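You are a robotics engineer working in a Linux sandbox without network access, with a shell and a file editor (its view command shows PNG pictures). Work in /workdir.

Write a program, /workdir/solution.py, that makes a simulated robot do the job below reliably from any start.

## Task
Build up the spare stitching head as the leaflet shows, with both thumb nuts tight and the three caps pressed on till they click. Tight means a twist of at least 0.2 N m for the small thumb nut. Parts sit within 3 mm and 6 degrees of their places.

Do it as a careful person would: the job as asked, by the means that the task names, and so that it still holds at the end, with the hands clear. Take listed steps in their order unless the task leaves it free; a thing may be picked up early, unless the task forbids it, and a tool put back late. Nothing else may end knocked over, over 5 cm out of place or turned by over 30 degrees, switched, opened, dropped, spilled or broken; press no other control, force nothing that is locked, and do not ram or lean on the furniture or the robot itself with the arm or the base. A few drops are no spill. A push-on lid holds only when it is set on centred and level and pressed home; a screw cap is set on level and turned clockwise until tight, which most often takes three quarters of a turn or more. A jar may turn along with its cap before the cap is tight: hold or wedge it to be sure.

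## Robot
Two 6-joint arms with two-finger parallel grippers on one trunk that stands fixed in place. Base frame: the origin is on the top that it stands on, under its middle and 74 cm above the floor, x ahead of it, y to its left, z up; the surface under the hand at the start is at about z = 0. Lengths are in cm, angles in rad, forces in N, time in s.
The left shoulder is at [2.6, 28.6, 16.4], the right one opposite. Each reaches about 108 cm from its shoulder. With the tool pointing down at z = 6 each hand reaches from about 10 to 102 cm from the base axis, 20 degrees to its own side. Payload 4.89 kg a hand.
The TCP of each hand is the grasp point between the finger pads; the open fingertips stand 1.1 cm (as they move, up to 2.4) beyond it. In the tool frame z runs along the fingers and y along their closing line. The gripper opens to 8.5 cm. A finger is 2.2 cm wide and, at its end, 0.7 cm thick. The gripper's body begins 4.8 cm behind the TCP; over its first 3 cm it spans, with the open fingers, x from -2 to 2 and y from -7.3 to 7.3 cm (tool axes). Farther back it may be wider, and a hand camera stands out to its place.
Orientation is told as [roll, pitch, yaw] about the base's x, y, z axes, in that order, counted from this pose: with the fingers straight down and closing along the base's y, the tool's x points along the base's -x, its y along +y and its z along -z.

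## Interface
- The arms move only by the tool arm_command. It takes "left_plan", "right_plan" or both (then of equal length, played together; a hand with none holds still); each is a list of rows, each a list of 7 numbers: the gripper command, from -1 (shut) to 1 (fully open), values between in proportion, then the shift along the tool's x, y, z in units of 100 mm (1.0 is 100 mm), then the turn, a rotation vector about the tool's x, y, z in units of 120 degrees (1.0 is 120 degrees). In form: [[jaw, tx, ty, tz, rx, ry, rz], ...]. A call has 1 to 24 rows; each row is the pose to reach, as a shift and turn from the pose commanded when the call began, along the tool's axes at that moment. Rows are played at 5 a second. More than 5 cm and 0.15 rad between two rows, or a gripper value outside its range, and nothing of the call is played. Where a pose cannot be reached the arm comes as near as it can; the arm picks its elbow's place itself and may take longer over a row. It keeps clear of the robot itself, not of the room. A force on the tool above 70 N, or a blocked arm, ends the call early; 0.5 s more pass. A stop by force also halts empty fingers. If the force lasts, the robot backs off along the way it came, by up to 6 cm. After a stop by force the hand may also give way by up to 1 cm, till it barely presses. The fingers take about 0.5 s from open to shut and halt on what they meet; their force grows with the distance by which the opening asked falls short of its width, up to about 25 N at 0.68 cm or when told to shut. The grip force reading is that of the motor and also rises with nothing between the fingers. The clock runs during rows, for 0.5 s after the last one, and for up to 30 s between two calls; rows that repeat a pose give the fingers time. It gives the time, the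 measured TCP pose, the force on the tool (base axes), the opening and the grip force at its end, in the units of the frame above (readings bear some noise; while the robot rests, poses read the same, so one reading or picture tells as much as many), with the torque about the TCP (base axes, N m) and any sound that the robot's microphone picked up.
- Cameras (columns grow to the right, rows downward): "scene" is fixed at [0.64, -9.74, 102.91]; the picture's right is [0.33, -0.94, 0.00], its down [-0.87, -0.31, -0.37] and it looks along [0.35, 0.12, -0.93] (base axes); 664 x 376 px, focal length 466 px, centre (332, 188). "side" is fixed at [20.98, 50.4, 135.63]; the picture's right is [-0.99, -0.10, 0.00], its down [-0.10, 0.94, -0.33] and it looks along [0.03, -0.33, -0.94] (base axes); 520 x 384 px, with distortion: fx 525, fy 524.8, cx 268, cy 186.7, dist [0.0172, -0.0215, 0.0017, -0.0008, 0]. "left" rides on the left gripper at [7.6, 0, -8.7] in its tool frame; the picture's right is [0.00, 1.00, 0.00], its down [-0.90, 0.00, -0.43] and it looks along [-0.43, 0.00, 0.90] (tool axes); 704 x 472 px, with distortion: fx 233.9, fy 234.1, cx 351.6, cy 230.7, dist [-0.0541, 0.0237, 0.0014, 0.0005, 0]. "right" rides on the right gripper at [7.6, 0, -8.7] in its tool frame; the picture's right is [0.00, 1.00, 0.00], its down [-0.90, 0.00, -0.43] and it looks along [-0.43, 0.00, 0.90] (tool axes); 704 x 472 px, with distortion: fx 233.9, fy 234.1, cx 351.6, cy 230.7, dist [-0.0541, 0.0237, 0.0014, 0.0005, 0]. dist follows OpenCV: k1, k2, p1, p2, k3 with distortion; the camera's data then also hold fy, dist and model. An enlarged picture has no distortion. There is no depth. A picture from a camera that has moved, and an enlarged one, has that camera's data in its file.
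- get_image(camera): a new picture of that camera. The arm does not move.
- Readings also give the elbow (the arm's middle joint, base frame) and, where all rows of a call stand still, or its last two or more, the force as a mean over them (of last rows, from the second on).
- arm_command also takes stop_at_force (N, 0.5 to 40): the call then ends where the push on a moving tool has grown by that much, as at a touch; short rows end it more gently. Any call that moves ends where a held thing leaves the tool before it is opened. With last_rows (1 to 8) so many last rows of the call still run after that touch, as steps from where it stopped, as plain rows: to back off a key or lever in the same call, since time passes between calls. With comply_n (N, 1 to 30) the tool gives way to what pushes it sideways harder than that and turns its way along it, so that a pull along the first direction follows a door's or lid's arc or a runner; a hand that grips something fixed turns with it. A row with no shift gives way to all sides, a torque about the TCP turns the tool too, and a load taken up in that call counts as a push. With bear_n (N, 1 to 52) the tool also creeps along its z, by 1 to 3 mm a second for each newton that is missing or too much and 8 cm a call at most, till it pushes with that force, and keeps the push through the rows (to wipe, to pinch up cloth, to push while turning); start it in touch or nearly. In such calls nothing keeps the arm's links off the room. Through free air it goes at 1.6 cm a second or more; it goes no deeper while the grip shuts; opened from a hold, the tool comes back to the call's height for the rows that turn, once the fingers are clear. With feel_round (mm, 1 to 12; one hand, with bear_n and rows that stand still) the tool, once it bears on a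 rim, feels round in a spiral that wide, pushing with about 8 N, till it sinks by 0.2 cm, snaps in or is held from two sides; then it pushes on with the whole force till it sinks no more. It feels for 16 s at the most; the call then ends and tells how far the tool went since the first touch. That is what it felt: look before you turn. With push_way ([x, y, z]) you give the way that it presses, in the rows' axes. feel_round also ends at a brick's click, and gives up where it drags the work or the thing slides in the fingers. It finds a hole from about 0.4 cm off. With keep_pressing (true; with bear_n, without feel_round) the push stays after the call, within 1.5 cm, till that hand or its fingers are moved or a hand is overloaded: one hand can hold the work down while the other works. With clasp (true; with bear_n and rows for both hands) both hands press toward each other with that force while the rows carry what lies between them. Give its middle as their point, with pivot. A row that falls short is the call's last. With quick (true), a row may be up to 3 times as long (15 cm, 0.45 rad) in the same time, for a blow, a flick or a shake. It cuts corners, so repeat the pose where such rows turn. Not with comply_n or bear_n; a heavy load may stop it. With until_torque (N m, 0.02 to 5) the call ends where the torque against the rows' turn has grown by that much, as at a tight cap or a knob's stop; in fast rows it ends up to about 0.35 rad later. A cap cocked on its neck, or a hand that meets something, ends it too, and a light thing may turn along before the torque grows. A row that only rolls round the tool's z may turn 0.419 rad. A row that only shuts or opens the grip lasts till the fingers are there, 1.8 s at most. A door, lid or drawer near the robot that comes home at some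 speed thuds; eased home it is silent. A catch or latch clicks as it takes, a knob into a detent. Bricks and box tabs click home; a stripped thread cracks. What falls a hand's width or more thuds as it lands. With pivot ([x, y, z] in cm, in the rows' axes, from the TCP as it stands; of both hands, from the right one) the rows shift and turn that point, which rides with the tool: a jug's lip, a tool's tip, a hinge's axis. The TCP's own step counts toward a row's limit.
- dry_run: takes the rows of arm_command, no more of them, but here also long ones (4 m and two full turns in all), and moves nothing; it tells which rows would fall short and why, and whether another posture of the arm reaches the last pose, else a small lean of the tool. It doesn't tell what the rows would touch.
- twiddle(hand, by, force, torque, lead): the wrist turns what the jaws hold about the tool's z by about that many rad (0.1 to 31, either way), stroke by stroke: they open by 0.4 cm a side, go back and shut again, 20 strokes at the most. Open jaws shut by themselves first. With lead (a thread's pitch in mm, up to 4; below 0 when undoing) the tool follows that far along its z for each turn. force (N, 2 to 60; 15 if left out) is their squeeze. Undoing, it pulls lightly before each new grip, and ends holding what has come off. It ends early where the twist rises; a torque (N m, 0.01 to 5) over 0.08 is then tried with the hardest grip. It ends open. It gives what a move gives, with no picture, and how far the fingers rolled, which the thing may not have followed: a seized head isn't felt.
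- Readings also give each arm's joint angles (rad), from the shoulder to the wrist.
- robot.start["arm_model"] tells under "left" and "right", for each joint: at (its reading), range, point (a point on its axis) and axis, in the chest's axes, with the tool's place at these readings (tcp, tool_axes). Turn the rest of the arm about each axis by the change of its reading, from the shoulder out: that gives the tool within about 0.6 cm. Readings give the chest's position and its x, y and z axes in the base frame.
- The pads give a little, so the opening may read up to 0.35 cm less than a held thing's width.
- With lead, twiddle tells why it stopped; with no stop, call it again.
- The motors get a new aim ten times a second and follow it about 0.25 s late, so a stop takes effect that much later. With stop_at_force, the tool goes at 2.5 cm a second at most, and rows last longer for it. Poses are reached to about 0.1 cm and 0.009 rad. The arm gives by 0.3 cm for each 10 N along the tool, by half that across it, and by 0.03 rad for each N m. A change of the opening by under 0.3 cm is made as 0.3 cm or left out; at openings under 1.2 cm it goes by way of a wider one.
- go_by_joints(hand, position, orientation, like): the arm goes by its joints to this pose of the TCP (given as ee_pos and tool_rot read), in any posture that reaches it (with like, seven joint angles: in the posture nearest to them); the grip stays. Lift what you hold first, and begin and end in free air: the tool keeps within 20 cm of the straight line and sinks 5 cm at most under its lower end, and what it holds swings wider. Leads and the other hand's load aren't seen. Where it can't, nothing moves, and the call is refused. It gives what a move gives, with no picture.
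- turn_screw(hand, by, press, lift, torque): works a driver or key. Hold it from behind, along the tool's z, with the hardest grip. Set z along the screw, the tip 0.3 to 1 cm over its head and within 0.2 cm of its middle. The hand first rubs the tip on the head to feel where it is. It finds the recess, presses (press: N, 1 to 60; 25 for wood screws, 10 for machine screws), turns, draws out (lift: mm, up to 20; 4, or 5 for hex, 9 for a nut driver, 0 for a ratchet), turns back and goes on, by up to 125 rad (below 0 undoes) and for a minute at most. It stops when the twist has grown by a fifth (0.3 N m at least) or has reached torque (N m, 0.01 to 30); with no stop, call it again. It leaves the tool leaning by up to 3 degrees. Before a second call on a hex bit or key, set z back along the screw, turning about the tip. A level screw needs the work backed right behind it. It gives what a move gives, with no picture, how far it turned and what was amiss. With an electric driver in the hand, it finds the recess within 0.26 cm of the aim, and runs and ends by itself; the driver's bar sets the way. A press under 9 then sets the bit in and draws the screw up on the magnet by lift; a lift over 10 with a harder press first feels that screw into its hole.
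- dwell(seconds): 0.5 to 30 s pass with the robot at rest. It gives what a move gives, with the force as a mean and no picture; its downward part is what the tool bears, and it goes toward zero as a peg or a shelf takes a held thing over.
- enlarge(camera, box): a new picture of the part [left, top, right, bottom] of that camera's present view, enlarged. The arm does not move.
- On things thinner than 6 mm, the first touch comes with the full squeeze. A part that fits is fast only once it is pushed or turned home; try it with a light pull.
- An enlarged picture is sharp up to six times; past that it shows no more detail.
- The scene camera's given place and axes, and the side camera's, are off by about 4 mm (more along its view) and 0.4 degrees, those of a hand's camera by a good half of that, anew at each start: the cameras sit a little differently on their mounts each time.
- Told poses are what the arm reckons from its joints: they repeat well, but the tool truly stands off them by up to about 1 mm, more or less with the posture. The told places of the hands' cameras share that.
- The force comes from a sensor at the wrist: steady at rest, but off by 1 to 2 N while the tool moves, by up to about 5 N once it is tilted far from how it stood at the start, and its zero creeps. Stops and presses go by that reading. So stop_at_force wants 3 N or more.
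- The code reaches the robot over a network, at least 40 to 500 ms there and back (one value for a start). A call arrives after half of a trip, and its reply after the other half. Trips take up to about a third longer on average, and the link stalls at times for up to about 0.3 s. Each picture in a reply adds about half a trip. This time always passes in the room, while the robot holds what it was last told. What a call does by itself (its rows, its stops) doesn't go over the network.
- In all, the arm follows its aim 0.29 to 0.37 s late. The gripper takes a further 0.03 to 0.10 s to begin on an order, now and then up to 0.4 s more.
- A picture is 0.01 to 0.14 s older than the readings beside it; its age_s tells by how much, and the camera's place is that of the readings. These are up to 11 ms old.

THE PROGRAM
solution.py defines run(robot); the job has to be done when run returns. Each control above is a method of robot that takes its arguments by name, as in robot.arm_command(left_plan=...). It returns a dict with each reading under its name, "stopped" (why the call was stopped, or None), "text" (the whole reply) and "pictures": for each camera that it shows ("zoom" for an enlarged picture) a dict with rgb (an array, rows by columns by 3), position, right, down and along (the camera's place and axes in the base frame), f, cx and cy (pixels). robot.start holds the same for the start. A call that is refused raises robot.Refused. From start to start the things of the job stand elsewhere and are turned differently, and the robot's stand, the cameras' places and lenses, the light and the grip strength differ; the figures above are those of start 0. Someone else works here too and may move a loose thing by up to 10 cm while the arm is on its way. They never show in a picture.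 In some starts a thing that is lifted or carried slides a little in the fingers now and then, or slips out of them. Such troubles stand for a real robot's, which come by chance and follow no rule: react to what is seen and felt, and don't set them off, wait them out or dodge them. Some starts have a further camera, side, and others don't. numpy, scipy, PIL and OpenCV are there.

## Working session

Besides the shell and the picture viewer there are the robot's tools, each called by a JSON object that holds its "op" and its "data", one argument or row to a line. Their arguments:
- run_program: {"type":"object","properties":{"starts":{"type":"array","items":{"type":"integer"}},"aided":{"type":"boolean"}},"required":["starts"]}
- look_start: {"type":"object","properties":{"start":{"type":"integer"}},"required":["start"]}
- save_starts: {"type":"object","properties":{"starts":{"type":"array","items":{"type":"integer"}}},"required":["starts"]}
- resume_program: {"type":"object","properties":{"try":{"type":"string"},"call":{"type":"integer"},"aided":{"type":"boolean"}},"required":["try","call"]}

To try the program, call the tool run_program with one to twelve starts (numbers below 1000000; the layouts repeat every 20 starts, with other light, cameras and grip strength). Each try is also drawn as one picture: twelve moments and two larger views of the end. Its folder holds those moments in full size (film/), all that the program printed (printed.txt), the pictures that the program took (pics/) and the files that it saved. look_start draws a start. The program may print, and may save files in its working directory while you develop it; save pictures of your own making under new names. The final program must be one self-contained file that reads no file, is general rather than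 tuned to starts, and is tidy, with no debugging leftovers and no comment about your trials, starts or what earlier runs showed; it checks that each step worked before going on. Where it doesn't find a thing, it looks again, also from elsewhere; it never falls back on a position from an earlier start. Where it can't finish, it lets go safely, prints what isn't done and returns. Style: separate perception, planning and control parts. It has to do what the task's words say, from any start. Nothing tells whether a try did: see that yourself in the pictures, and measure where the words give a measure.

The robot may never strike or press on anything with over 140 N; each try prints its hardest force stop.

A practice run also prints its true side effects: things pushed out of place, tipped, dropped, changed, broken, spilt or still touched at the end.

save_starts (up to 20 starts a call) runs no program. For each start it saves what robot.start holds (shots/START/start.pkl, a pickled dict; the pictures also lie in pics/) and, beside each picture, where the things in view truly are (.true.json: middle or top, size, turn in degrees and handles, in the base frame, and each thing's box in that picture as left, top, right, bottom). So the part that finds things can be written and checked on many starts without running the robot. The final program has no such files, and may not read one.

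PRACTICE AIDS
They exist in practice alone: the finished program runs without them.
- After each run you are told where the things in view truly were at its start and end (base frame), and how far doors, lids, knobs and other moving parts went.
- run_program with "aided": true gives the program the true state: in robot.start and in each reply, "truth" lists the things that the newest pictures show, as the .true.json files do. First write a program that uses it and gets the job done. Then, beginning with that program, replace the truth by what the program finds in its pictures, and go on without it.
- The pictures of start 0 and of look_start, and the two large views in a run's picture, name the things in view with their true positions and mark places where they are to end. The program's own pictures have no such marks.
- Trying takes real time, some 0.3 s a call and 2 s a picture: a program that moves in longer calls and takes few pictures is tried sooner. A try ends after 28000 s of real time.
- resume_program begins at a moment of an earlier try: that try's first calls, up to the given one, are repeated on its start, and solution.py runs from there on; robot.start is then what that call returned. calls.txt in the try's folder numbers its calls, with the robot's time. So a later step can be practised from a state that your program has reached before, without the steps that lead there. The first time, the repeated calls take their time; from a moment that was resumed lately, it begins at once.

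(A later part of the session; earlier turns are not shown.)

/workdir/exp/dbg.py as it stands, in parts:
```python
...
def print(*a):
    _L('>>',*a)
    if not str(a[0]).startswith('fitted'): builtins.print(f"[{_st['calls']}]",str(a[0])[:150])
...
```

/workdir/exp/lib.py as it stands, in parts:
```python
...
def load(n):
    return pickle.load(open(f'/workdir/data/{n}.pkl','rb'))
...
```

```bash
cd /workdir && cat > exp/t10.py <<'E'
import pickle,numpy as np
np.set_printoptions(precision=2,suppress=True,linewidth=200)
R=pickle.load(open('/tmp/holds.pkl','rb'))
for f,k,c in R:
    d=np.linalg.norm(c[0][0]-c[2][0])
    if d>0.09 or abs(c[2][1])>(1.2 if 'bar' in k or 'link' in k or 'plate' in k else 4):
        print(f[:3],f[9:],k[:11].ljust(11),' | '.join(f"{x[0][0]:5.2f} {x[0][1]:5.2f} {x[0][2]:5.2f} {x[1]:5.1f} {x[2]:.2f} {x[3]:.2f}" for x in c))
E
python3 exp/t10.py
```

```text
018 202/0089 bender bar   0.03  0.10 -0.02   0.2 0.88 0.81 |  0.05  0.10 -0.06   0.3 0.91 0.79 |  0.07  0.10 -0.11   0.8 0.93 0.80
018 202/0480 crank cap    0.01 -0.04 -0.00   0.0 0.72 0.46 |  0.01 -0.04 -0.00   0.0 0.72 0.46 |  0.00 -0.06 -0.02   6.2 0.76 0.60
018 204/0509 roller cap   0.04 -0.04  0.03  -0.0 0.71 0.59 |  0.03 -0.04  0.04  -0.0 0.72 0.60 |  0.09 -0.04 -0.01  -7.3 0.82 0.71
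018 204/0553 crank cap    0.03 -0.05  0.02  -0.0 0.74 0.57 |  0.04 -0.05  0.01   0.0 0.73 0.58 |  0.10 -0.06 -0.05  -6.9 0.78 0.65
018 205/0084 bender bar   0.01  0.00  0.01  -0.1 0.75 0.36 | -0.11  0.00  0.05   0.0 0.80 0.53 | -0.11  0.00  0.05  -0.0 0.80 0.53
018 205/0090 bender bar   0.03  0.05  0.00   0.1 0.62 0.33 |  0.19  0.04 -0.09   0.1 0.78 0.64 |  0.19  0.04 -0.10   0.4 0.78 0.60
018 205/0126 crank arm   -0.05  0.06 -0.00   0.1 0.65 0.62 | -0.14  0.06  0.12   0.1 0.73 0.67 | -0.12  0.06  0.09   0.9 0.76 0.69
018 205/0159 driver bar   0.03  0.01  0.01  -0.1 0.65 0.47 | -0.02  0.00  0.27   0.0 0.83 0.80 |  0.04  0.01  0.17   0.8 0.85 0.82
018 205/0445 roller cap   0.01 -0.05  0.01  -0.0 0.69 0.60 |  0.00 -0.05  0.03  -0.0 0.71 0.63 |  0.05 -0.05 -0.01  -7.7 0.75 0.61
018 205/0488 crank cap    0.01 -0.03  0.01  -0.0 0.84 0.77 |  0.02 -0.03  0.01   0.0 0.84 0.77 |  0.01 -0.03 -0.01   7.9 0.85 0.75
018 205/0565 thumb nut    0.05 -0.06  0.07   0.0 0.83 0.78 | -0.03 -0.05  0.18   0.0 0.91 0.85 | -0.03 -0.05  0.18   0.4 0.91 0.86
018 205/0637 wire swivel -0.00 -0.04  0.00   0.0 0.65 0.52 |  0.02 -0.05 -0.06   0.0 0.74 0.61 |  0.06 -0.06 -0.10   1.5 0.83 0.71
018 206/0084 bender bar   0.02  0.03 -0.03  -0.1 0.78 0.57 | -0.11  0.03 -0.09  -0.0 0.82 0.64 | -0.12  0.03 -0.08  -0.2 0.82 0.63
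018 206/0157 crank arm    0.04  0.09  0.03  -0.1 0.50 0.31 | -0.08  0.10  0.27   0.1 0.73 0.65 |  0.01  0.09  0.14   1.0 0.75 0.71
018 206/0476 roller cap  -0.02 -0.06 -0.02  -0.0 0.61 0.39 | -0.01 -0.06 -0.04  -0.0 0.61 0.40 | -0.02 -0.07 -0.07   6.6 0.71 0.50
018 206/0519 crank cap    0.00 -0.03 -0.00  -0.0 0.77 0.68 |  0.01 -0.03 -0.02  -0.0 0.77 0.68 |  0.00 -0.06 -0.04   7.9 0.79 0.66
018 206/0694 wire swivel -0.05  0.05 -0.03   0.1 0.67 0.61 |  0.04  0.05 -0.19   0.0 0.85 0.65 |  0.04  0.05 -0.19  -0.2 0.86 0.66
018 208/0083 bender bar   0.02  0.01 -0.02  -0.0 0.67 0.56 | -0.05 -0.01 -0.22   0.0 0.72 0.32 | -0.04 -0.01 -0.19   0.7 0.74 0.33
018 208/0089 bender bar   0.01  0.07 -0.02  -0.0 0.59 0.20 |  0.17  0.07 -0.04   0.1 0.71 0.66 |  0.20  0.08 -0.11   0.7 0.74 0.72
018 208/0487 crank cap    0.03  0.06  0.01  -0.0 0.65 0.32 |  0.06  0.07 -0.04   0.0 0.66 0.34 |  0.05  0.08 -0.04   4.5 0.75 0.51
018 208/0559 thumb nut   -0.08  0.04 -0.03   0.1 0.83 0.80 | -0.17  0.04  0.09   0.0 0.92 0.88 | -0.15  0.04  0.06   0.5 0.92 0.88
018 209/0150 driver bar  -0.03 -0.06 -0.01   0.1 0.69 0.55 | -0.05 -0.07  0.07   0.1 0.72 0.68 | -0.01 -0.06 -0.10   3.7 0.81 0.72
018 210/0151 driver bar  -0.01 -0.03 -0.01   0.0 0.66 0.41 |  0.07 -0.03  0.07   0.1 0.77 0.75 |  0.12 -0.03 -0.04   1.1 0.81 0.78
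018 210/0590 crank cap   -0.01  0.01 -0.02   0.0 0.82 0.77 |  0.01  0.01 -0.05   0.0 0.82 0.77 | -0.01  0.01 -0.05   7.0 0.84 0.71
018 211/0083 bender bar   0.04 -0.03 -0.02   0.0 0.76 0.42 | -0.06 -0.02 -0.10  -0.0 0.82 0.55 | -0.07 -0.02 -0.10  -0.1 0.82 0.54
018 211/0089 bender bar   0.03  0.05  0.02   0.0 0.66 0.26 |  0.14  0.05  0.00   0.0 0.77 0.71 |  0.14  0.05 -0.01   0.2 0.78 0.70
018 211/0128 bender bar   0.02  0.09  0.01   0.1 0.72 0.26 |  0.11  0.10 -0.02   0.1 0.82 0.66 |  0.14  0.10 -0.07   0.6 0.88 0.68
018 211/0133 bender bar  -0.03 -0.08 -0.08  -0.0 0.74 0.57 | -0.01 -0.08 -0.17   0.1 0.81 0.65 |  0.00 -0.08 -0.18   0.4 0.82 0.68
018 211/0138 bender bar   0.02  0.08  0.01   0.1 0.70 0.21 |  0.13  0.08 -0.03   0.1 0.82 0.69 |  0.17  0.08 -0.09   0.8 0.88 0.69
018 211/0172 crank arm    0.02 -0.07  0.03  -0.0 0.63 0.50 |  0.02 -0.07  0.12  -0.0 0.76 0.71 |  0.01 -0.07  0.13  -0.1 0.76 0.72
018 213/0084 bender bar   0.01 -0.01  0.00  -0.0 0.45 0.38 |  0.06  0.11 -0.03  -0.0 0.80 0.65 |  0.06  0.11 -0.02  -0.1 0.81 0.66
018 213/0090 bender bar  -0.01 -0.12 -0.04   0.0 0.74 0.53 |  0.00 -0.13 -0.13   0.0 0.84 0.63 |  0.01 -0.13 -0.14   0.2 0.85 0.64
018 213/0585 roller cap  -0.03  0.03 -0.03  -0.0 0.72 0.64 | -0.00  0.03 -0.07  -0.0 0.73 0.63 | -0.02  0.03 -0.08   6.6 0.81 0.57
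018 213/0624 crank cap    0.04  0.05  0.02  -0.0 0.75 0.58 |  0.06  0.05  0.00   0.0 0.75 0.58 |  0.05  0.04 -0.01   7.6 0.79 0.57
018 214/0083 bender bar   0.01  0.04 -0.02  -0.0 0.57 0.53 | -0.00  0.06 -0.25   0.1 0.67 0.42 | -0.21  0.06 -0.27   3.1 0.76 0.47
018 214/0151 driver bar  -0.04 -0.06 -0.02  -0.0 0.78 0.49 | -0.13 -0.07  0.04   0.0 0.86 0.76 | -0.12 -0.07  0.02   0.2 0.86 0.77
018 214/0399 roller cap  -0.04  0.05 -0.02   0.0 0.64 0.45 | -0.04  0.05 -0.02  -0.0 0.64 0.47 |  0.01  0.05 -0.06  -7.8 0.72 0.55
018 214/0404 roller cap   0.01 -0.00 -0.00  -0.0 0.71 0.54 |  0.01 -0.00 -0.00  -0.0 0.71 0.54 | -0.02  0.01 -0.01  10.8 0.84 0.64
018 214/0409 roller cap   0.01 -0.02  0.01  -0.0 0.79 0.64 |  0.01 -0.02  0.01   0.0 0.79 0.63 |  0.02 -0.01 -0.01   4.0 0.75 0.65
018 214/0448 roller cap  -0.04  0.06 -0.02   0.0 0.68 0.54 | -0.05  0.06 -0.01  -0.0 0.69 0.58 |  0.00  0.06 -0.05  -7.6 0.74 0.58
018 214/0453 roller cap   0.01 -0.02  0.00  -0.0 0.79 0.72 |  0.03 -0.02 -0.01   0.0 0.81 0.77 | -0.01 -0.01 -0.01  10.5 0.87 0.76
018 214/0457 roller cap  -0.01  0.02 -0.00   0.0 0.83 0.74 | -0.01  0.02 -0.00   0.0 0.83 0.74 |  0.02 -0.00  0.01 -10.6 0.74 0.59
018 214/0461 roller cap  -0.01 -0.01 -0.01   0.0 0.79 0.73 | -0.01 -0.01 -0.01   0.0 0.79 0.73 | -0.03  0.00 -0.03  10.4 0.87 0.75
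018 214/0500 crank cap   -0.03  0.04 -0.02   0.0 0.74 0.56 | -0.02  0.05 -0.03  -0.0 0.68 0.45 | -0.02  0.07 -0.06   7.5 0.69 0.35
018 220/0083 bender bar   0.02  0.08 -0.06   0.1 0.84 0.78 |  0.09  0.09 -0.13   0.1 0.87 0.84 |  0.10  0.09 -0.14   0.3 0.87 0.83
018 220/0149 driver bar   0.01 -0.02  0.00  -0.0 0.55 0.49 |  0.00 -0.12  0.01  -0.1 0.86 0.75 | -0.01 -0.12  0.04  -0.4 0.86 0.71
018 220/0274 wire roller  0.01 -0.01  0.01  -0.0 0.31 0.21 |  0.12  0.11  0.01   0.0 0.85 0.72 |  0.13  0.11  0.00   0.2 0.85 0.72
018 220/0279 wire roller -0.00 -0.03 -0.00   0.0 0.25 0.20 | -0.07 -0.19 -0.06   0.0 0.82 0.59 | -0.06 -0.19 -0.06   0.0 0.82 0.59
018 220/0688 roller cap   0.01  0.05  0.00  -0.0 0.72 0.70 |  0.03  0.05 -0.04  -0.0 0.76 0.70 |  0.06  0.06 -0.05  -7.8 0.77 0.70
018 236/0084 bender bar   0.01  0.06  0.02   0.2 0.74 0.64 |  0.08  0.06 -0.00   0.2 0.75 0.69 |  0.09  0.06 -0.03   0.6 0.77 0.74
018 236/0151 driver bar   0.02  0.04  0.01  -0.0 0.71 0.70 |  0.03  0.04  0.00  -0.0 0.72 0.70 |  0.08  0.05 -0.07   0.9 0.78 0.76
018 236/0553 roller cap   0.03  0.06  0.01  -0.0 0.66 0.54 |  0.04  0.06  0.00  -0.0 0.70 0.64 |  0.10  0.06 -0.04  -8.0 0.75 0.59
018 236/0596 crank cap    0.03  0.08  0.02  -0.0 0.67 0.34 |  0.09  0.10 -0.05   0.0 0.66 0.36 |  0.03  0.11 -0.02   6.8 0.74 0.61
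018 236/0645 face plate  -0.03  0.05 -0.01   0.0 0.31 0.20 |  0.05 -0.03  0.37  -0.0 0.90 0.88 |  0.05 -0.03  0.38  -0.0 0.90 0.88
021 200/0083 bender bar   0.04 -0.09  0.01   0.1 0.75 0.67 |  0.04 -0.09  0.00   0.1 0.75 0.69 |  0.02 -0.08  0.02  -2.4 0.61 0.35
021 200/0117 crank arm    0.03  0.05  0.04   0.0 0.72 0.69 | -0.03  0.05  0.12   0.0 0.73 0.69 | -0.06  0.05  0.16  -0.4 0.76 0.71
021 200/0540 roller cap  -0.02 -0.03 -0.01  -0.0 0.73 0.69 | -0.02 -0.03 -0.01  -0.0 0.73 0.69 |  0.03 -0.03 -0.04  -7.9 0.81 0.76
021 200/0583 roller cap   0.02 -0.04  0.02  -0.0 0.80 0.73 |  0.03 -0.04  0.01  -0.0 0.78 0.70 |  0.06 -0.04 -0.00  -7.8 0.88 0.82
021 200/0626 crank cap   -0.01 -0.04 -0.01  -0.0 0.75 0.63 | -0.01 -0.04 -0.01  -0.0 0.76 0.65 | -0.01 -0.04 -0.03   7.3 0.82 0.65
021 200/0781 wire swivel -0.01 -0.04 -0.01   0.0 0.68 0.65 |  0.04 -0.04 -0.10   0.0 0.80 0.70 |  0.06 -0.04 -0.12   1.8 0.82 0.78
021 203/0123 crank arm    0.01 -0.01 -0.00  -0.0 0.71 0.67 |  0.01 -0.01 -0.00  -0.0 0.71 0.67 | -0.07 -0.02  0.11   1.8 0.77 0.74
021 203/0487 roller cap   0.00 -0.06 -0.01  -0.0 0.65 0.51 |  0.01 -0.06 -0.03  -0.0 0.65 0.52 |  0.01 -0.07 -0.06   6.5 0.80 0.69
021 203/0732 thumb nut   -0.00 -0.05  0.01   0.0 0.71 0.56 | -0.12 -0.05 -0.24  -0.0 0.49 0.44 | -0.10 -0.05  0.00  13.0 0.48 0.45
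021 203/0783 thumb nut   -0.04  0.06 -0.00   0.1 0.74 0.65 | -0.08  0.05  0.06   0.0 0.76 0.68 | -0.23  0.05 -0.44 -20.5 0.46 0.44
021 211/0089 bender bar   0.02  0.10  0.01   0.1 0.70 0.28 |  0.12  0.11 -0.03   0.1 0.78 0.68 |  0.13  0.11 -0.03   0.4 0.78 0.67
021 211/0489 roller cap  -0.02  0.00 -0.01   0.0 0.38 0.22 | -0.07  0.05 -0.13  -0.0 0.78 0.74 | -0.08  0.05 -0.12   2.3 0.87 0.76
021 211/0651 thumb nut    0.02 -0.08  0.04   0.0 0.86 0.75 | -0.05 -0.08  0.12   0.0 0.90 0.84 | -0.05 -0.08  0.12  -0.0 0.90 0.84
021 211/0687 wire swivel -0.00 -0.02 -0.00  -0.0 0.40 0.22 |  0.05 -0.10 -0.20   0.0 0.72 0.46 |  0.04 -0.10 -0.17   1.0 0.72 0.46
021 212/0083 bender bar   0.03  0.03  0.05  -0.1 0.71 0.46 |  0.35  0.04  0.18   0.0 0.73 0.44 |  0.36  0.04  0.19   0.2 0.74 0.46
021 212/0088 bender bar  -0.04 -0.02 -0.03   0.1 0.59 0.45 | -0.04 -0.02 -0.04   0.1 0.61 0.46 |  0.05 -0.02 -0.04   3.7 0.78 0.66
021 212/0093 bender bar   0.01 -0.01 -0.02   0.1 0.79 0.77 |  0.09 -0.01 -0.08   0.1 0.75 0.60 |  0.12 -0.01 -0.04   1.4 0.76 0.60
021 212/0127 crank arm   -0.07  0.09 -0.03   0.1 0.66 0.60 | -0.20  0.09  0.14   0.0 0.76 0.72 | -0.15  0.09  0.05   1.6 0.77 0.74
021 212/0160 driver bar   0.03 -0.05  0.01  -0.1 0.68 0.50 | -0.01 -0.05  0.24   0.1 0.75 0.70 |  0.02 -0.05  0.17   0.8 0.71 0.68
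021 212/0456 feed roller -0.01  0.01 -0.01   0.0 0.26 0.14 | -0.07  0.09 -0.05   0.0 0.90 0.88 | -0.06  0.09 -0.06   0.2 0.90 0.88
021 212/0490 roller cap  -0.02  0.07 -0.01  -0.0 0.66 0.37 | -0.02  0.07 -0.01  -0.0 0.66 0.37 |  0.02  0.07 -0.04  -8.0 0.74 0.47
021 212/0495 roller cap  -0.03  0.02 -0.03   0.0 0.72 0.44 | -0.03  0.02 -0.04  -0.0 0.73 0.46 | -0.08  0.03 -0.02  10.9 0.80 0.47
021 212/0499 roller cap   0.00  0.00  0.01   0.0 0.66 0.38 |  0.00  0.00  0.01   0.0 0.66 0.38 |  0.03 -0.01  0.02 -10.9 0.72 0.42
021 212/0503 roller cap  -0.00 -0.01 -0.01  -0.0 0.71 0.44 | -0.00 -0.01 -0.01  -0.0 0.71 0.44 | -0.04  0.00 -0.01  11.0 0.77 0.41
021 212/0636 roller cap  -0.07  0.06 -0.04   0.0 0.68 0.46 | -0.08  0.06 -0.02   0.0 0.71 0.51 | -0.03  0.06 -0.06  -7.2 0.75 0.53
021 212/0641 roller cap   0.03  0.03  0.02  -0.0 0.74 0.52 |  0.03  0.03  0.01  -0.0 0.75 0.54 |  0.00  0.05 -0.00  10.7 0.86 0.76
021 212/0685 crank cap   -0.01  0.10 -0.01   0.0 0.70 0.43 |  0.02  0.11 -0.06   0.0 0.73 0.52 | -0.01  0.13 -0.05   6.2 0.82 0.71
021 212/0762 thumb nut   -0.08  0.10 -0.04   0.1 0.89 0.83 | -0.13  0.09  0.03  -0.0 0.92 0.86 | -0.14  0.09  0.04  -0.1 0.92 0.86
021 212/0798 thumb nut   -0.04  0.00 -0.03   0.0 0.28 0.16 | -0.15  0.07 -0.01  -0.0 0.91 0.87 | -0.15  0.07 -0.01  -0.0 0.91 0.87
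021 212/0834 wire swivel  0.01  0.09  0.01   0.0 0.75 0.68 |  0.11  0.10 -0.13   0.0 0.84 0.79 |  0.10  0.10 -0.10   1.5 0.85 0.80
021 215/0090 bender bar   0.06  0.08 -0.05  -0.0 0.84 0.67 |  0.09  0.08 -0.11   0.1 0.86 0.70 | -0.19  0.08 -0.03   2.1 0.82 0.58
021 215/0440 roller cap   0.03 -0.04  0.01  -0.0 0.75 0.67 |  0.06 -0.06 -0.03   0.0 0.70 0.53 |  0.04 -0.06 -0.04   6.1 0.71 0.49
021 215/0484 roller cap   0.02 -0.04  0.01  -0.0 0.71 0.58 |  0.08 -0.04 -0.05  -0.0 0.69 0.57 |  0.12 -0.05 -0.08  -6.7 0.76 0.64
021 215/0489 roller cap   0.01 -0.03 -0.00  -0.0 0.71 0.50 |  0.02 -0.03 -0.02  -0.0 0.73 0.54 | -0.03 -0.03  0.01   8.7 0.77 0.54
021 215/0493 roller cap  -0.02  0.04 -0.02   0.0 0.80 0.62 | -0.02  0.05 -0.02   0.0 0.80 0.61 |  0.04  0.05 -0.06  -9.4 0.80 0.71
021 215/0497 roller cap   0.01 -0.06 -0.00  -0.0 0.75 0.54 |  0.02 -0.06 -0.02  -0.0 0.75 0.55 | -0.04 -0.07  0.02   9.2 0.82 0.62
021 215/0535 crank cap   -0.03 -0.05 -0.03   0.0 0.69 0.46 | -0.00 -0.05 -0.08   0.0 0.69 0.41 | -0.03 -0.06 -0.08   7.0 0.72 0.47
021 217/0161 driver bar  -0.04  0.02 -0.00   0.1 0.80 0.50 | -0.04  0.02 -0.00   0.1 0.80 0.50 | -0.06  0.02 -0.05   3.0 0.89 0.73
021 218/0188 driver bar   0.04  0.09 -0.01  -0.1 0.77 0.76 |  0.07  0.10 -0.06   0.0 0.79 0.77 |  0.10  0.10 -0.11   0.5 0.81 0.79
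021 218/0556 crank cap    0.02  0.08  0.01  -0.0 0.69 0.41 |  0.03  0.09  0.00   0.0 0.72 0.51 |  0.04  0.11 -0.06   7.7 0.82 0.77
021 218/0640 thumb nut    0.08 -0.03  0.08  -0.0 0.85 0.82 |  0.01 -0.03  0.19  -0.0 0.92 0.88 | -0.00 -0.03  0.20  -0.2 0.92 0.89
021 219/0083 bender bar   0.00  0.07  0.06  -0.1 0.75 0.35 |  0.35  0.07  0.12  -0.1 0.83 0.63 |  0.37  0.07  0.19   0.9 0.82 0.63
021 219/0088 bender bar  -0.01 -0.02 -0.02   0.1 0.65 0.41 | -0.01 -0.02 -0.02   0.1 0.65 0.41 |  0.02 -0.02  0.01   3.8 0.84 0.79
021 219/0093 bender bar   0.02  0.02 -0.05   0.1 0.82 0.79 |  0.17  0.02 -0.16  -0.0 0.79 0.57 |  0.12  0.02 -0.09   1.5 0.77 0.51
021 219/0160 driver bar  -0.00  0.08  0.01   0.1 0.61 0.47 |  0.09  0.11  0.00  -0.0 0.69 0.67 |  0.18  0.09 -0.15   1.3 0.74 0.70
021 219/0417 roller cap   0.00  0.09 -0.01  -0.0 0.69 0.55 |  0.01  0.09 -0.03  -0.0 0.69 0.56 |  0.08  0.10 -0.10  -7.8 0.75 0.61
021 219/0422 roller cap  -0.02  0.02 -0.01   0.0 0.76 0.59 | -0.02  0.02 -0.01   0.0 0.76 0.59 | -0.05  0.04 -0.02  11.0 0.89 0.78
021 219/0427 roller cap   0.01 -0.02  0.00   0.0 0.77 0.72 |  0.01 -0.02  0.00   0.0 0.77 0.72 |  0.04 -0.04  0.01 -10.7 0.77 0.59
021 219/0431 roller cap   0.00  0.00  0.00  -0.0 0.75 0.59 |  0.00  0.00  0.00  -0.0 0.75 0.59 | -0.04  0.02  0.00  10.5 0.85 0.75
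021 219/0470 roller cap  -0.05  0.10 -0.03   0.0 0.70 0.49 | -0.04  0.10 -0.05  -0.0 0.71 0.54 |  0.03  0.10 -0.11  -7.7 0.74 0.56
021 219/0514 crank cap   -0.01  0.07 -0.01   0.0 0.64 0.37 |  0.01  0.07 -0.03   0.0 0.66 0.38 | -0.01  0.08 -0.04   6.5 0.72 0.44
021 219/0664 wire swivel -0.05  0.06 -0.04   0.1 0.80 0.62 |  0.07  0.09 -0.26   0.0 0.78 0.47 | -0.02  0.12 -0.04   6.9 0.63 0.59
021 219/0669 wire swivel  0.02  0.02  0.01  -0.0 0.54 0.47 |  0.04  0.02  0.01  -0.0 0.62 0.50 |  0.02 -0.02 -0.02  -4.4 0.73 0.47
021 232/0089 bender bar   0.05  0.01  0.03   0.0 0.24 0.14 |  0.04 -0.14  0.10  -0.0 0.81 0.68 |  0.04 -0.14  0.10  -0.2 0.82 0.72
021 232/0124 crank arm   -0.04 -0.05 -0.02   0.1 0.65 0.59 | -0.14 -0.05  0.14   0.0 0.74 0.71 | -0.10 -0.05  0.09   0.5 0.73 0.71
021 232/0482 crank cap   -0.01  0.01 -0.01   0.0 0.80 0.72 | -0.01  0.01 -0.01   0.0 0.80 0.72 | -0.01  0.00 -0.02   7.9 0.82 0.74
021 232/0487 crank cap    0.00 -0.02  0.00  -0.0 0.80 0.67 |  0.01 -0.04 -0.00  -0.0 0.77 0.67 |  0.09 -0.02 -0.06 -14.6 0.83 0.76
021 232/0492 crank cap    0.02  0.01  0.00  -0.0 0.82 0.75 |  0.03  0.01 -0.02  -0.0 0.83 0.75 | -0.01  0.01 -0.00   9.9 0.89 0.83
021 232/0535 face plate   0.01 -0.04 -0.04  -0.3 0.57 0.50 | -0.15 -0.05  0.03   0.0 0.85 0.82 | -0.10 -0.02 -0.06   0.7 0.68 0.53
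021 235/0084 bender bar   0.05  0.06  0.01   0.2 0.67 0.45 |  0.04  0.09  0.06   0.1 0.66 0.56 |  0.38  0.07 -0.17  -0.4 0.79 0.65
021 235/0118 crank arm    0.03  0.10  0.04  -0.0 0.76 0.71 | -0.03  0.10  0.15   0.0 0.83 0.79 | -0.02  0.10  0.13   0.2 0.82 0.78
021 235/0437 roller cap  -0.04  0.10 -0.02   0.0 0.76 0.63 | -0.04  0.11 -0.02  -0.0 0.77 0.71 | -0.02  0.13 -0.09   6.8 0.84 0.79
021 235/0481 crank cap   -0.01  0.08 -0.01  -0.0 0.77 0.72 |  0.01  0.08 -0.03  -0.0 0.78 0.73 | -0.02  0.09 -0.03   7.3 0.85 0.80
024 300/0083 bender bar   0.04  0.02  0.05   0.1 0.69 0.52 |  0.08  0.02  0.07   0.0 0.71 0.61 |  0.08  0.04 -0.04   1.2 0.80 0.68
024 300/0150 driver bar  -0.03 -0.02 -0.03  -0.1 0.48 0.46 | -0.10 -0.12 -0.02   0.0 0.87 0.78 | -0.09 -0.12 -0.03   0.1 0.87 0.78
024 300/0544 roller cap   0.03  0.07  0.02  -0.0 0.77 0.70 |  0.07  0.07 -0.03  -0.0 0.69 0.63 |  0.09  0.07 -0.03  -8.2 0.77 0.67
024 300/0549 roller cap   0.02 -0.02  0.01  -0.0 0.77 0.70 |  0.06 -0.03 -0.03  -0.0 0.79 0.71 |  0.02 -0.03 -0.03  10.0 0.84 0.71
024 300/0554 roller cap   0.00  0.02 -0.00   0.0 0.83 0.66 |  0.00  0.02 -0.00   0.0 0.83 0.66 |  0.04  0.01 -0.01  -9.7 0.78 0.63
024 301/0083 bender bar   0.03  0.00  0.01  -0.0 0.28 0.18 |  0.12  0.16 -0.14   0.0 0.81 0.65 |  0.14  0.15 -0.08   1.3 0.82 0.71
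024 301/0151 driver bar  -0.01  0.08 -0.01   0.0 0.75 0.61 |  0.00  0.09 -0.06   0.1 0.79 0.52 |  0.02  0.09 -0.12   1.2 0.87 0.85
024 304/0077 bender bar   0.04 -0.08 -0.04  -0.1 0.71 0.68 |  0.08 -0.07 -0.13   0.1 0.82 0.75 |  0.10 -0.07 -0.16   0.5 0.84 0.77
024 304/0152 driver bar  -0.03 -0.07  0.00   0.1 0.64 0.52 | -0.07 -0.07  0.04   0.1 0.69 0.64 | -0.00 -0.06 -0.09   1.2 0.84 0.80
024 304/0445 roller cap   0.00 -0.01 -0.00  -0.0 0.77 0.72 |  0.00 -0.01 -0.00  -0.0 0.77 0.72 |  0.06 -0.01 -0.04  -7.6 0.87 0.83
024 304/0488 crank cap   -0.01 -0.04 -0.01  -0.0 0.75 0.63 | -0.00 -0.04 -0.02  -0.0 0.75 0.65 | -0.00 -0.06 -0.05   7.6 0.80 0.70
024 307/0077 bender bar   0.01  0.00 -0.04   0.1 0.76 0.32 | -0.06  0.00 -0.10   0.2 0.90 0.79 | -0.06  0.00 -0.12   0.4 0.92 0.82
024 307/0112 crank arm   -0.05 -0.01 -0.03   0.0 0.58 0.46 | -0.19 -0.01  0.11   0.0 0.69 0.61 | -0.16 -0.01  0.06   0.9 0.78 0.76
024 307/0270 wire roller -0.04  0.08 -0.01   0.1 0.76 0.44 | -0.11  0.08  0.08   0.0 0.80 0.53 | -0.11  0.08  0.08   0.1 0.80 0.52
024 307/0474 roller cap   0.02 -0.02  0.00  -0.0 0.72 0.68 |  0.02 -0.02  0.00  -0.0 0.72 0.68 |  0.09 -0.02 -0.08  -7.2 0.81 0.76
024 307/0518 crank cap    0.01 -0.06  0.00  -0.0 0.74 0.57 |  0.02 -0.07 -0.01   0.0 0.74 0.60 |  0.02 -0.08 -0.03   6.4 0.76 0.62
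024 307/0597 thumb nut   -0.03 -0.07  0.01   0.1 0.87 0.77 | -0.08 -0.07  0.08   0.0 0.91 0.81 | -0.08 -0.07  0.08   0.3 0.90 0.78
024 307/0638 thumb nut   -0.10  0.06 -0.04   0.1 0.87 0.80 | -0.17  0.06  0.05   0.0 0.92 0.88 | -0.16  0.06  0.04   0.3 0.92 0.88
024 309/0084 bender bar  -0.02 -0.08  0.00   0.0 0.67 0.42 |  0.00 -0.10 -0.15  -0.0 0.81 0.74 |  0.00 -0.10 -0.15  -0.0 0.81 0.74
024 309/0090 bender bar  -0.00 -0.02 -0.04  -0.1 0.43 0.32 |  0.02  0.17 -0.10   0.2 0.89 0.82 |  0.18  0.17 -0.17  -0.4 0.86 0.77
024 309/0463 roller cap  -0.02  0.02 -0.01  -0.0 0.82 0.77 | -0.02  0.02 -0.01  -0.0 0.82 0.77 |  0.01  0.02 -0.02  -7.1 0.86 0.81
024 309/0557 crank cap    0.04 -0.06  0.03  -0.0 0.67 0.38 |  0.04 -0.07  0.02   0.0 0.68 0.40 |  0.04 -0.08 -0.01   6.7 0.72 0.48
024 310/0084 bender bar  -0.01  0.02 -0.01   0.0 0.47 0.44 | -0.00  0.13 -0.04   0.1 0.85 0.52 |  0.00  0.13 -0.05   0.3 0.86 0.58
024 310/0090 bender bar   0.04 -0.04 -0.01  -0.1 0.31 0.27 |  0.10 -0.20 -0.14   0.1 0.80 0.77 |  0.01 -0.18 -0.08  -1.7 0.69 0.52
024 310/0096 bender bar  -0.00  0.03  0.00   0.0 0.42 0.35 | -0.24  0.10 -0.33   0.0 0.69 0.66 |  0.05  0.13  0.08   9.2 0.72 0.54
024 310/0101 bender bar  -0.02 -0.01 -0.04   0.1 0.80 0.77 |  0.02 -0.00  0.07   0.1 0.71 0.64 |  0.10 -0.02 -0.09   1.5 0.80 0.63
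024 310/0169 driver bar  -0.00  0.10  0.00   0.0 0.69 0.49 |  0.10  0.11  0.16   0.0 0.72 0.57 |  0.11  0.11  0.14   3.5 0.82 0.74
024 311/0117 crank arm   -0.04  0.07  0.00   0.0 0.62 0.59 | -0.09  0.07  0.07  -0.0 0.67 0.64 | -0.11  0.06  0.18   1.9 0.72 0.68
024 313/0118 crank arm    0.02  0.02  0.02  -0.0 0.42 0.17 |  0.14  0.03  0.13   0.1 0.82 0.75 |  0.16  0.03  0.10   0.7 0.87 0.82
024 313/0152 driver bar  -0.03 -0.03 -0.02  -0.0 0.44 0.42 | -0.11 -0.13  0.02  -0.1 0.86 0.77 | -0.01 -0.10 -0.17   1.2 0.78 0.76
024 313/0607 roller cap  -0.02  0.03 -0.03   0.0 0.74 0.65 | -0.00  0.03 -0.06  -0.0 0.74 0.65 | -0.00  0.04 -0.01  -6.8 0.76 0.70
024 313/0612 roller cap   0.02  0.00 -0.00  -0.0 0.79 0.73 |  0.02  0.00 -0.00  -0.0 0.79 0.73 | -0.00 -0.01 -0.02   9.1 0.88 0.72
024 313/0616 roller cap   0.01  0.03  0.00   0.0 0.79 0.65 |  0.01  0.03 -0.00   0.0 0.80 0.70 |  0.08  0.01 -0.05  -9.6 0.72 0.52
024 313/0620 roller cap   0.01  0.02 -0.01  -0.0 0.71 0.49 |  0.02  0.02 -0.03  -0.0 0.70 0.48 | -0.03  0.04 -0.01  10.4 0.85 0.66
024 313/0698 face plate  -0.00 -0.00  0.02  -0.1 0.49 0.31 | -0.15 -0.01  0.01  -0.1 0.91 0.89 | -0.16 -0.01  0.02  -0.2 0.90 0.88
024 314/0083 bender bar   0.02 -0.07 -0.02   0.0 0.70 0.36 |  0.17 -0.07 -0.06   0.1 0.73 0.46 |  0.20 -0.07 -0.02   1.5 0.76 0.52
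024 314/0117 crank arm   -0.03 -0.03  0.00   0.1 0.65 0.55 | -0.10 -0.03  0.09   0.1 0.73 0.63 | -0.09 -0.03  0.07   0.8 0.80 0.76
024 314/0450 roller cap   0.00  0.01 -0.01   0.0 0.77 0.74 |  0.00  0.01 -0.01   0.0 0.77 0.74 | -0.01  0.01 -0.03   6.2 0.82 0.77
024 314/0494 roller cap   0.01  0.03 -0.00  -0.0 0.77 0.74 |  0.03  0.03 -0.03  -0.0 0.75 0.73 |  0.09  0.03 -0.08  -7.7 0.82 0.76
024 314/0499 roller cap   0.00  0.03 -0.01  -0.0 0.76 0.64 |  0.00  0.03 -0.01  -0.0 0.76 0.64 | -0.04  0.04  0.00   9.9 0.90 0.81
024 314/0503 roller cap  -0.02 -0.06 -0.01   0.0 0.88 0.78 | -0.02 -0.06 -0.00   0.0 0.88 0.79 | -0.01 -0.06 -0.04   4.4 0.81 0.72
024 314/0541 crank cap    0.02  0.04  0.00  -0.0 0.68 0.38 |  0.04  0.05 -0.03   0.0 0.66 0.36 |  0.02  0.06 -0.03   7.0 0.75 0.53
024 315/0090 bender bar   0.01  0.10 -0.02   0.1 0.76 0.39 |  0.14  0.09 -0.09   0.0 0.85 0.72 |  0.14  0.09 -0.09   0.1 0.85 0.72
024 315/0451 roller cap   0.03 -0.05  0.01  -0.0 0.71 0.57 |  0.07 -0.06 -0.05  -0.0 0.70 0.57 |  0.02 -0.06 -0.01   6.6 0.77 0.60
024 315/0495 crank cap    0.01 -0.07 -0.00  -0.0 0.75 0.60 |  0.03 -0.07 -0.03   0.0 0.75 0.59 |  0.01 -0.08 -0.03   7.5 0.79 0.67
024 316/0133 bender bar   0.07  0.09 -0.06  -0.1 0.90 0.80 |  0.11  0.09 -0.12   0.2 0.93 0.81 | -0.17  0.09 -0.07   2.2 0.88 0.63
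024 316/0138 bender bar   0.02 -0.10 -0.06  -0.1 0.78 0.74 |  0.05 -0.11 -0.14   0.1 0.87 0.85 | -0.27 -0.10 -0.05   2.2 0.78 0.60
024 316/0205 driver bar  -0.03 -0.03 -0.05  -0.0 0.79 0.78 | -0.07 -0.03 -0.08   0.1 0.79 0.78 | -0.01 -0.03 -0.19   1.0 0.83 0.80
024 316/0531 roller cap  -0.01 -0.05 -0.01  -0.0 0.72 0.66 |  0.05 -0.06 -0.10  -0.0 0.76 0.72 |  0.06 -0.05 -0.09  -7.8 0.81 0.77
024 316/0536 roller cap   0.04  0.00  0.01  -0.0 0.78 0.68 |  0.07 -0.00 -0.02   0.0 0.79 0.70 |  0.01 -0.00  0.00  10.5 0.82 0.58
024 316/0579 roller cap  -0.05 -0.07 -0.04   0.0 0.72 0.47 | -0.00 -0.08 -0.11  -0.0 0.73 0.49 |  0.01 -0.08 -0.11  -7.8 0.79 0.62
024 316/0622 crank cap   -0.03  0.00 -0.02   0.0 0.29 0.21 |  0.01 -0.07 -0.23  -0.0 0.69 0.49 | -0.03 -0.08 -0.21   6.6 0.71 0.36
029 401/0152 driver bar   0.02 -0.03  0.00   0.0 0.64 0.40 |  0.02 -0.03  0.08   0.1 0.71 0.69 |  0.09 -0.04 -0.07   1.4 0.80 0.77
029 401/0503 roller cap  -0.00  0.06 -0.01  -0.0 0.59 0.33 |  0.00  0.07 -0.03   0.0 0.63 0.45 | -0.00  0.08 -0.06   6.8 0.70 0.48
029 401/0546 crank cap   -0.01  0.01 -0.01   0.0 0.81 0.76 | -0.01  0.01 -0.01   0.0 0.81 0.76 |  0.02  0.01  0.00  -7.7 0.78 0.71
029 402/0432 roller cap   0.01 -0.03 -0.01   0.0 0.74 0.60 |  0.01 -0.03 -0.01   0.0 0.74 0.60 |  0.02 -0.03 -0.05   6.8 0.82 0.70
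029 402/0475 roller cap   0.05 -0.04  0.03  -0.0 0.71 0.65 |  0.07 -0.05  0.01  -0.0 0.71 0.66 |  0.13 -0.04 -0.05  -7.6 0.81 0.73
029 402/0480 roller cap   0.04  0.01  0.03  -0.0 0.82 0.77 |  0.04  0.01  0.02  -0.0 0.82 0.77 | -0.01  0.01  0.06   9.8 0.89 0.72
029 402/0484 roller cap  -0.05 -0.00 -0.03   0.0 0.82 0.69 | -0.05 -0.00 -0.02   0.0 0.82 0.69 | -0.04 -0.01 -0.06   4.6 0.82 0.68
029 402/0522 crank cap   -0.01 -0.01 -0.01   0.0 0.83 0.77 | -0.01 -0.01 -0.01   0.0 0.83 0.77 | -0.02 -0.01 -0.04   7.8 0.81 0.71
029 403/0089 bender bar   0.05  0.09  0.01   0.2 0.77 0.49 |  0.14  0.09 -0.06   0.2 0.91 0.87 |  0.16  0.09 -0.10   0.7 0.92 0.82
029 403/0162 crank arm   -0.01  0.09  0.01   0.0 0.76 0.69 | -0.07  0.09  0.12   0.0 0.80 0.75 | -0.06  0.09  0.11   0.2 0.80 0.75
029 403/0583 crank cap    0.04 -0.08  0.03  -0.0 0.69 0.44 |  0.03 -0.09  0.04  -0.0 0.72 0.51 |  0.06 -0.11 -0.02   7.6 0.78 0.71
029 403/0744 wire swivel -0.03  0.03 -0.02   0.0 0.42 0.30 |  0.04 -0.08 -0.28   0.0 0.79 0.63 |  0.03 -0.08 -0.23   0.9 0.75 0.50
029 405/0084 bender bar  -0.01 -0.07  0.05  -0.0 0.59 0.29 |  0.18 -0.07  0.23   0.1 0.81 0.49 |  0.20 -0.06  0.24   0.8 0.84 0.61
029 405/0456 roller cap  -0.02 -0.01 -0.01   0.0 0.31 0.27 |  0.08  0.06  0.12   0.0 0.73 0.69 |  0.10  0.08  0.02  10.4 0.69 0.50
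029 405/0500 crank cap   -0.03  0.06 -0.03   0.0 0.73 0.47 | -0.01  0.07 -0.06  -0.0 0.75 0.52 | -0.03  0.08 -0.06   5.8 0.80 0.67
029 405/0577 thumb nut   -0.04  0.08  0.00   0.1 0.85 0.72 | -0.12  0.08  0.11   0.0 0.91 0.83 | -0.12  0.08  0.11   0.1 0.91 0.83
029 405/0613 thumb nut   -0.08  0.04 -0.03   0.1 0.86 0.81 | -0.16  0.04  0.06   0.0 0.91 0.88 | -0.16  0.04  0.07  -0.1 0.92 0.90
029 405/0649 wire swivel -0.01 -0.01 -0.01   0.0 0.31 0.24 | -0.00  0.06 -0.18   0.0 0.83 0.77 | -0.01  0.06 -0.15   1.7 0.85 0.71
029 406/0084 bender bar   0.05 -0.01  0.04  -0.1 0.47 0.43 |  0.29 -0.03  0.33   0.0 0.74 0.61 |  0.29 -0.03  0.33   0.0 0.74 0.61
029 406/0089 bender bar  -0.02  0.00 -0.02   0.0 0.65 0.50 | -0.23  0.00 -0.04   0.1 0.67 0.45 | -0.43  0.00 -0.07   2.4 0.76 0.54
029 406/0238 crank arm   -0.04  0.05  0.00   0.1 0.75 0.72 | -0.10  0.05  0.08   0.0 0.75 0.72 | -0.10  0.05  0.08   0.1 0.75 0.71
029 406/0584 roller cap  -0.01 -0.03 -0.01  -0.0 0.70 0.66 |  0.00 -0.03 -0.02  -0.0 0.70 0.63 |  0.01 -0.02  0.00  -8.7 0.78 0.73
029 406/0589 roller cap  -0.00  0.02 -0.01   0.0 0.82 0.78 | -0.00  0.02 -0.01   0.0 0.82 0.78 | -0.03  0.03 -0.03  11.1 0.90 0.72
029 406/0593 roller cap   0.04 -0.03  0.02   0.0 0.81 0.60 |  0.05 -0.04  0.01   0.0 0.83 0.61 |  0.11 -0.04 -0.02 -10.3 0.80 0.69
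029 406/0598 roller cap  -0.03  0.03 -0.02   0.0 0.82 0.76 | -0.04  0.04 -0.02  -0.0 0.82 0.76 | -0.08  0.04 -0.01  10.5 0.88 0.69
029 406/0636 crank cap    0.01 -0.00  0.00  -0.0 0.82 0.78 |  0.01 -0.00  0.00  -0.0 0.82 0.78 |  0.01  0.00 -0.02   7.7 0.84 0.72
029 406/0720 thumb nut   -0.01  0.01 -0.00   0.0 0.17 0.14 | -0.03  0.01  0.38   0.0 0.93 0.89 | -0.02  0.01  0.36   0.3 0.92 0.89
029 408/0083 bender bar   0.01 -0.05 -0.02   0.0 0.75 0.38 |  0.15 -0.05 -0.05   0.1 0.81 0.61 |  0.19 -0.05 -0.00   1.4 0.84 0.69
029 408/0117 crank arm    0.05 -0.03  0.07   0.1 0.65 0.57 | -0.08 -0.04  0.21   0.0 0.77 0.68 | -0.08 -0.04  0.21   0.1 0.77 0.68
029 410/0481 roller cap   0.05 -0.04  0.03  -0.0 0.70 0.65 |  0.06 -0.04  0.01  -0.0 0.69 0.65 |  0.13 -0.04 -0.04  -7.3 0.78 0.66
029 410/0486 roller cap  -0.00  0.01 -0.01  -0.0 0.84 0.79 | -0.00  0.01 -0.01  -0.0 0.84 0.79 | -0.04  0.02 -0.01   9.7 0.90 0.74
029 410/0490 roller cap   0.01 -0.01  0.01   0.0 0.88 0.74 |  0.00 -0.02  0.02   0.0 0.86 0.76 |  0.01 -0.01 -0.01   4.8 0.84 0.68
029 410/0529 crank cap    0.03 -0.03  0.01  -0.0 0.79 0.74 |  0.06 -0.03 -0.03   0.0 0.80 0.75 |  0.01 -0.03  0.00   6.6 0.82 0.65
029 411/0083 bender bar  -0.03 -0.01 -0.01   0.0 0.37 0.31 | -0.03 -0.11 -0.02  -0.0 0.79 0.54 | -0.07 -0.12 -0.13  -2.1 0.82 0.67
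029 411/0088 bender bar   0.03  0.03 -0.03  -0.0 0.70 0.47 | -0.02  0.04 -0.15   0.1 0.76 0.55 |  0.14  0.04 -0.05   3.0 0.80 0.55
029 412/0083 bender bar   0.05  0.11 -0.01   0.2 0.75 0.41 |  0.16  0.11 -0.08   0.1 0.87 0.81 |  0.12  0.11 -0.08   0.7 0.82 0.56
029 412/0117 crank arm   -0.00  0.07  0.00   0.0 0.37 0.09 | -0.27  0.07  0.12   0.0 0.78 0.73 | -0.26  0.07  0.11   0.1 0.77 0.73
029 412/0151 driver bar  -0.02 -0.02 -0.02  -0.0 0.58 0.52 | -0.02 -0.10 -0.04  -0.0 0.83 0.78 |  0.01 -0.10 -0.09   0.3 0.85 0.81
029 412/0441 roller cap  -0.06  0.06 -0.04   0.0 0.70 0.61 | -0.03  0.06 -0.09  -0.0 0.70 0.56 | -0.05  0.07 -0.11   6.7 0.79 0.72
029 412/0485 crank cap   -0.03  0.08 -0.03   0.0 0.65 0.38 | -0.00  0.10 -0.07  -0.0 0.70 0.49 | -0.01  0.12 -0.09   6.9 0.82 0.72
029 412/0634 wire swivel -0.02  0.09 -0.01   0.0 0.80 0.73 |  0.08  0.10 -0.19   0.0 0.85 0.78 |  0.07  0.10 -0.14   3.0 0.77 0.71
029 417/0161 crank arm   -0.06  0.07 -0.02   0.1 0.66 0.61 | -0.14  0.07  0.08   0.0 0.73 0.66 | -0.13  0.07  0.06   0.3 0.73 0.66
029 417/0451 roller cap  -0.01  0.04 -0.01  -0.0 0.71 0.53 | -0.00  0.04 -0.03  -0.0 0.71 0.54 | -0.01  0.04 -0.04   4.0 0.74 0.41
029 417/0536 crank cap   -0.05 -0.02 -0.04   0.0 0.81 0.75 | -0.03 -0.03 -0.08   0.0 0.80 0.74 | -0.03 -0.02 -0.12   7.7 0.82 0.69
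029 417/0700 wire swivel -0.04  0.01 -0.02   0.0 0.71 0.65 | -0.02  0.00 -0.07   0.0 0.80 0.75 | -0.00  0.01 -0.01   6.8 0.64 0.59
029 417/0705 wire swivel -0.02 -0.00 -0.02   0.0 0.65 0.61 | -0.02 -0.00 -0.02   0.0 0.65 0.61 | -0.02 -0.01 -0.09  -5.9 0.86 0.79
029 418/0077 bender bar   0.02 -0.05 -0.01   0.1 0.78 0.51 |  0.12 -0.05  0.01   0.1 0.79 0.55 |  0.13 -0.05 -0.02   0.6 0.81 0.58
029 418/0151 driver bar  -0.03 -0.07 -0.03   0.0 0.80 0.77 | -0.02 -0.07 -0.08   0.1 0.81 0.78 |  0.01 -0.07 -0.14   0.7 0.84 0.81
029 418/0452 roller cap   0.06  0.00  0.04  -0.0 0.50 0.46 | -0.06  0.01  0.27   0.0 0.87 0.82 | -0.06  0.01  0.27   0.4 0.87 0.82
029 418/0562 thumb nut    0.04 -0.05  0.05   0.0 0.83 0.75 | -0.02 -0.05  0.14   0.0 0.87 0.80 | -0.02 -0.05  0.13   0.0 0.87 0.80
029 418/0635 wire swivel -0.03 -0.05 -0.02   0.0 0.67 0.62 |  0.02 -0.05 -0.11   0.0 0.81 0.77 |  0.03 -0.05 -0.10   2.0 0.78 0.74
029 419/0094 bender bar  -0.03  0.06  0.00   0.2 0.74 0.71 | -0.03  0.06  0.02   0.1 0.73 0.69 |  0.02  0.05 -0.09   1.0 0.81 0.77
029 419/0165 driver bar  -0.03  0.05 -0.02   0.1 0.78 0.75 | -0.04  0.07 -0.03   0.0 0.78 0.76 |  0.02  0.06 -0.12   1.0 0.83 0.80
029 419/0446 roller cap   0.02 -0.00  0.01  -0.0 0.74 0.69 |  0.03 -0.00 -0.00  -0.0 0.73 0.69 |  0.08  0.00 -0.04  -7.8 0.83 0.75
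029 419/0489 roller cap   0.02 -0.02 -0.00  -0.0 0.74 0.72 |  0.02 -0.02 -0.00  -0.0 0.74 0.72 |  0.09 -0.02 -0.08  -7.4 0.83 0.76
029 419/0494 roller cap  -0.01  0.04 -0.02  -0.0 0.86 0.78 | -0.01  0.04 -0.02  -0.0 0.86 0.78 | -0.06  0.05  0.00   9.6 0.92 0.82
029 419/0498 roller cap  -0.01 -0.02  0.00   0.0 0.86 0.77 | -0.01 -0.03  0.01   0.0 0.86 0.77 |  0.01 -0.03 -0.04   5.0 0.83 0.70
029 419/0542 crank cap   -0.00 -0.00 -0.00   0.0 0.80 0.74 |  0.00 -0.00 -0.01  -0.0 0.77 0.73 |  0.00  0.01 -0.04   7.7 0.82 0.71
029 419/0547 crank cap    0.01 -0.00  0.00  -0.0 0.84 0.77 |  0.01 -0.00  0.00  -0.0 0.84 0.77 |  0.08 -0.01 -0.03 -15.2 0.81 0.75
029 419/0696 wire swivel -0.03 -0.02 -0.01   0.0 0.73 0.67 | -0.01 -0.01 -0.07   0.0 0.78 0.74 |  0.01 -0.02 -0.01   5.5 0.68 0.60
```

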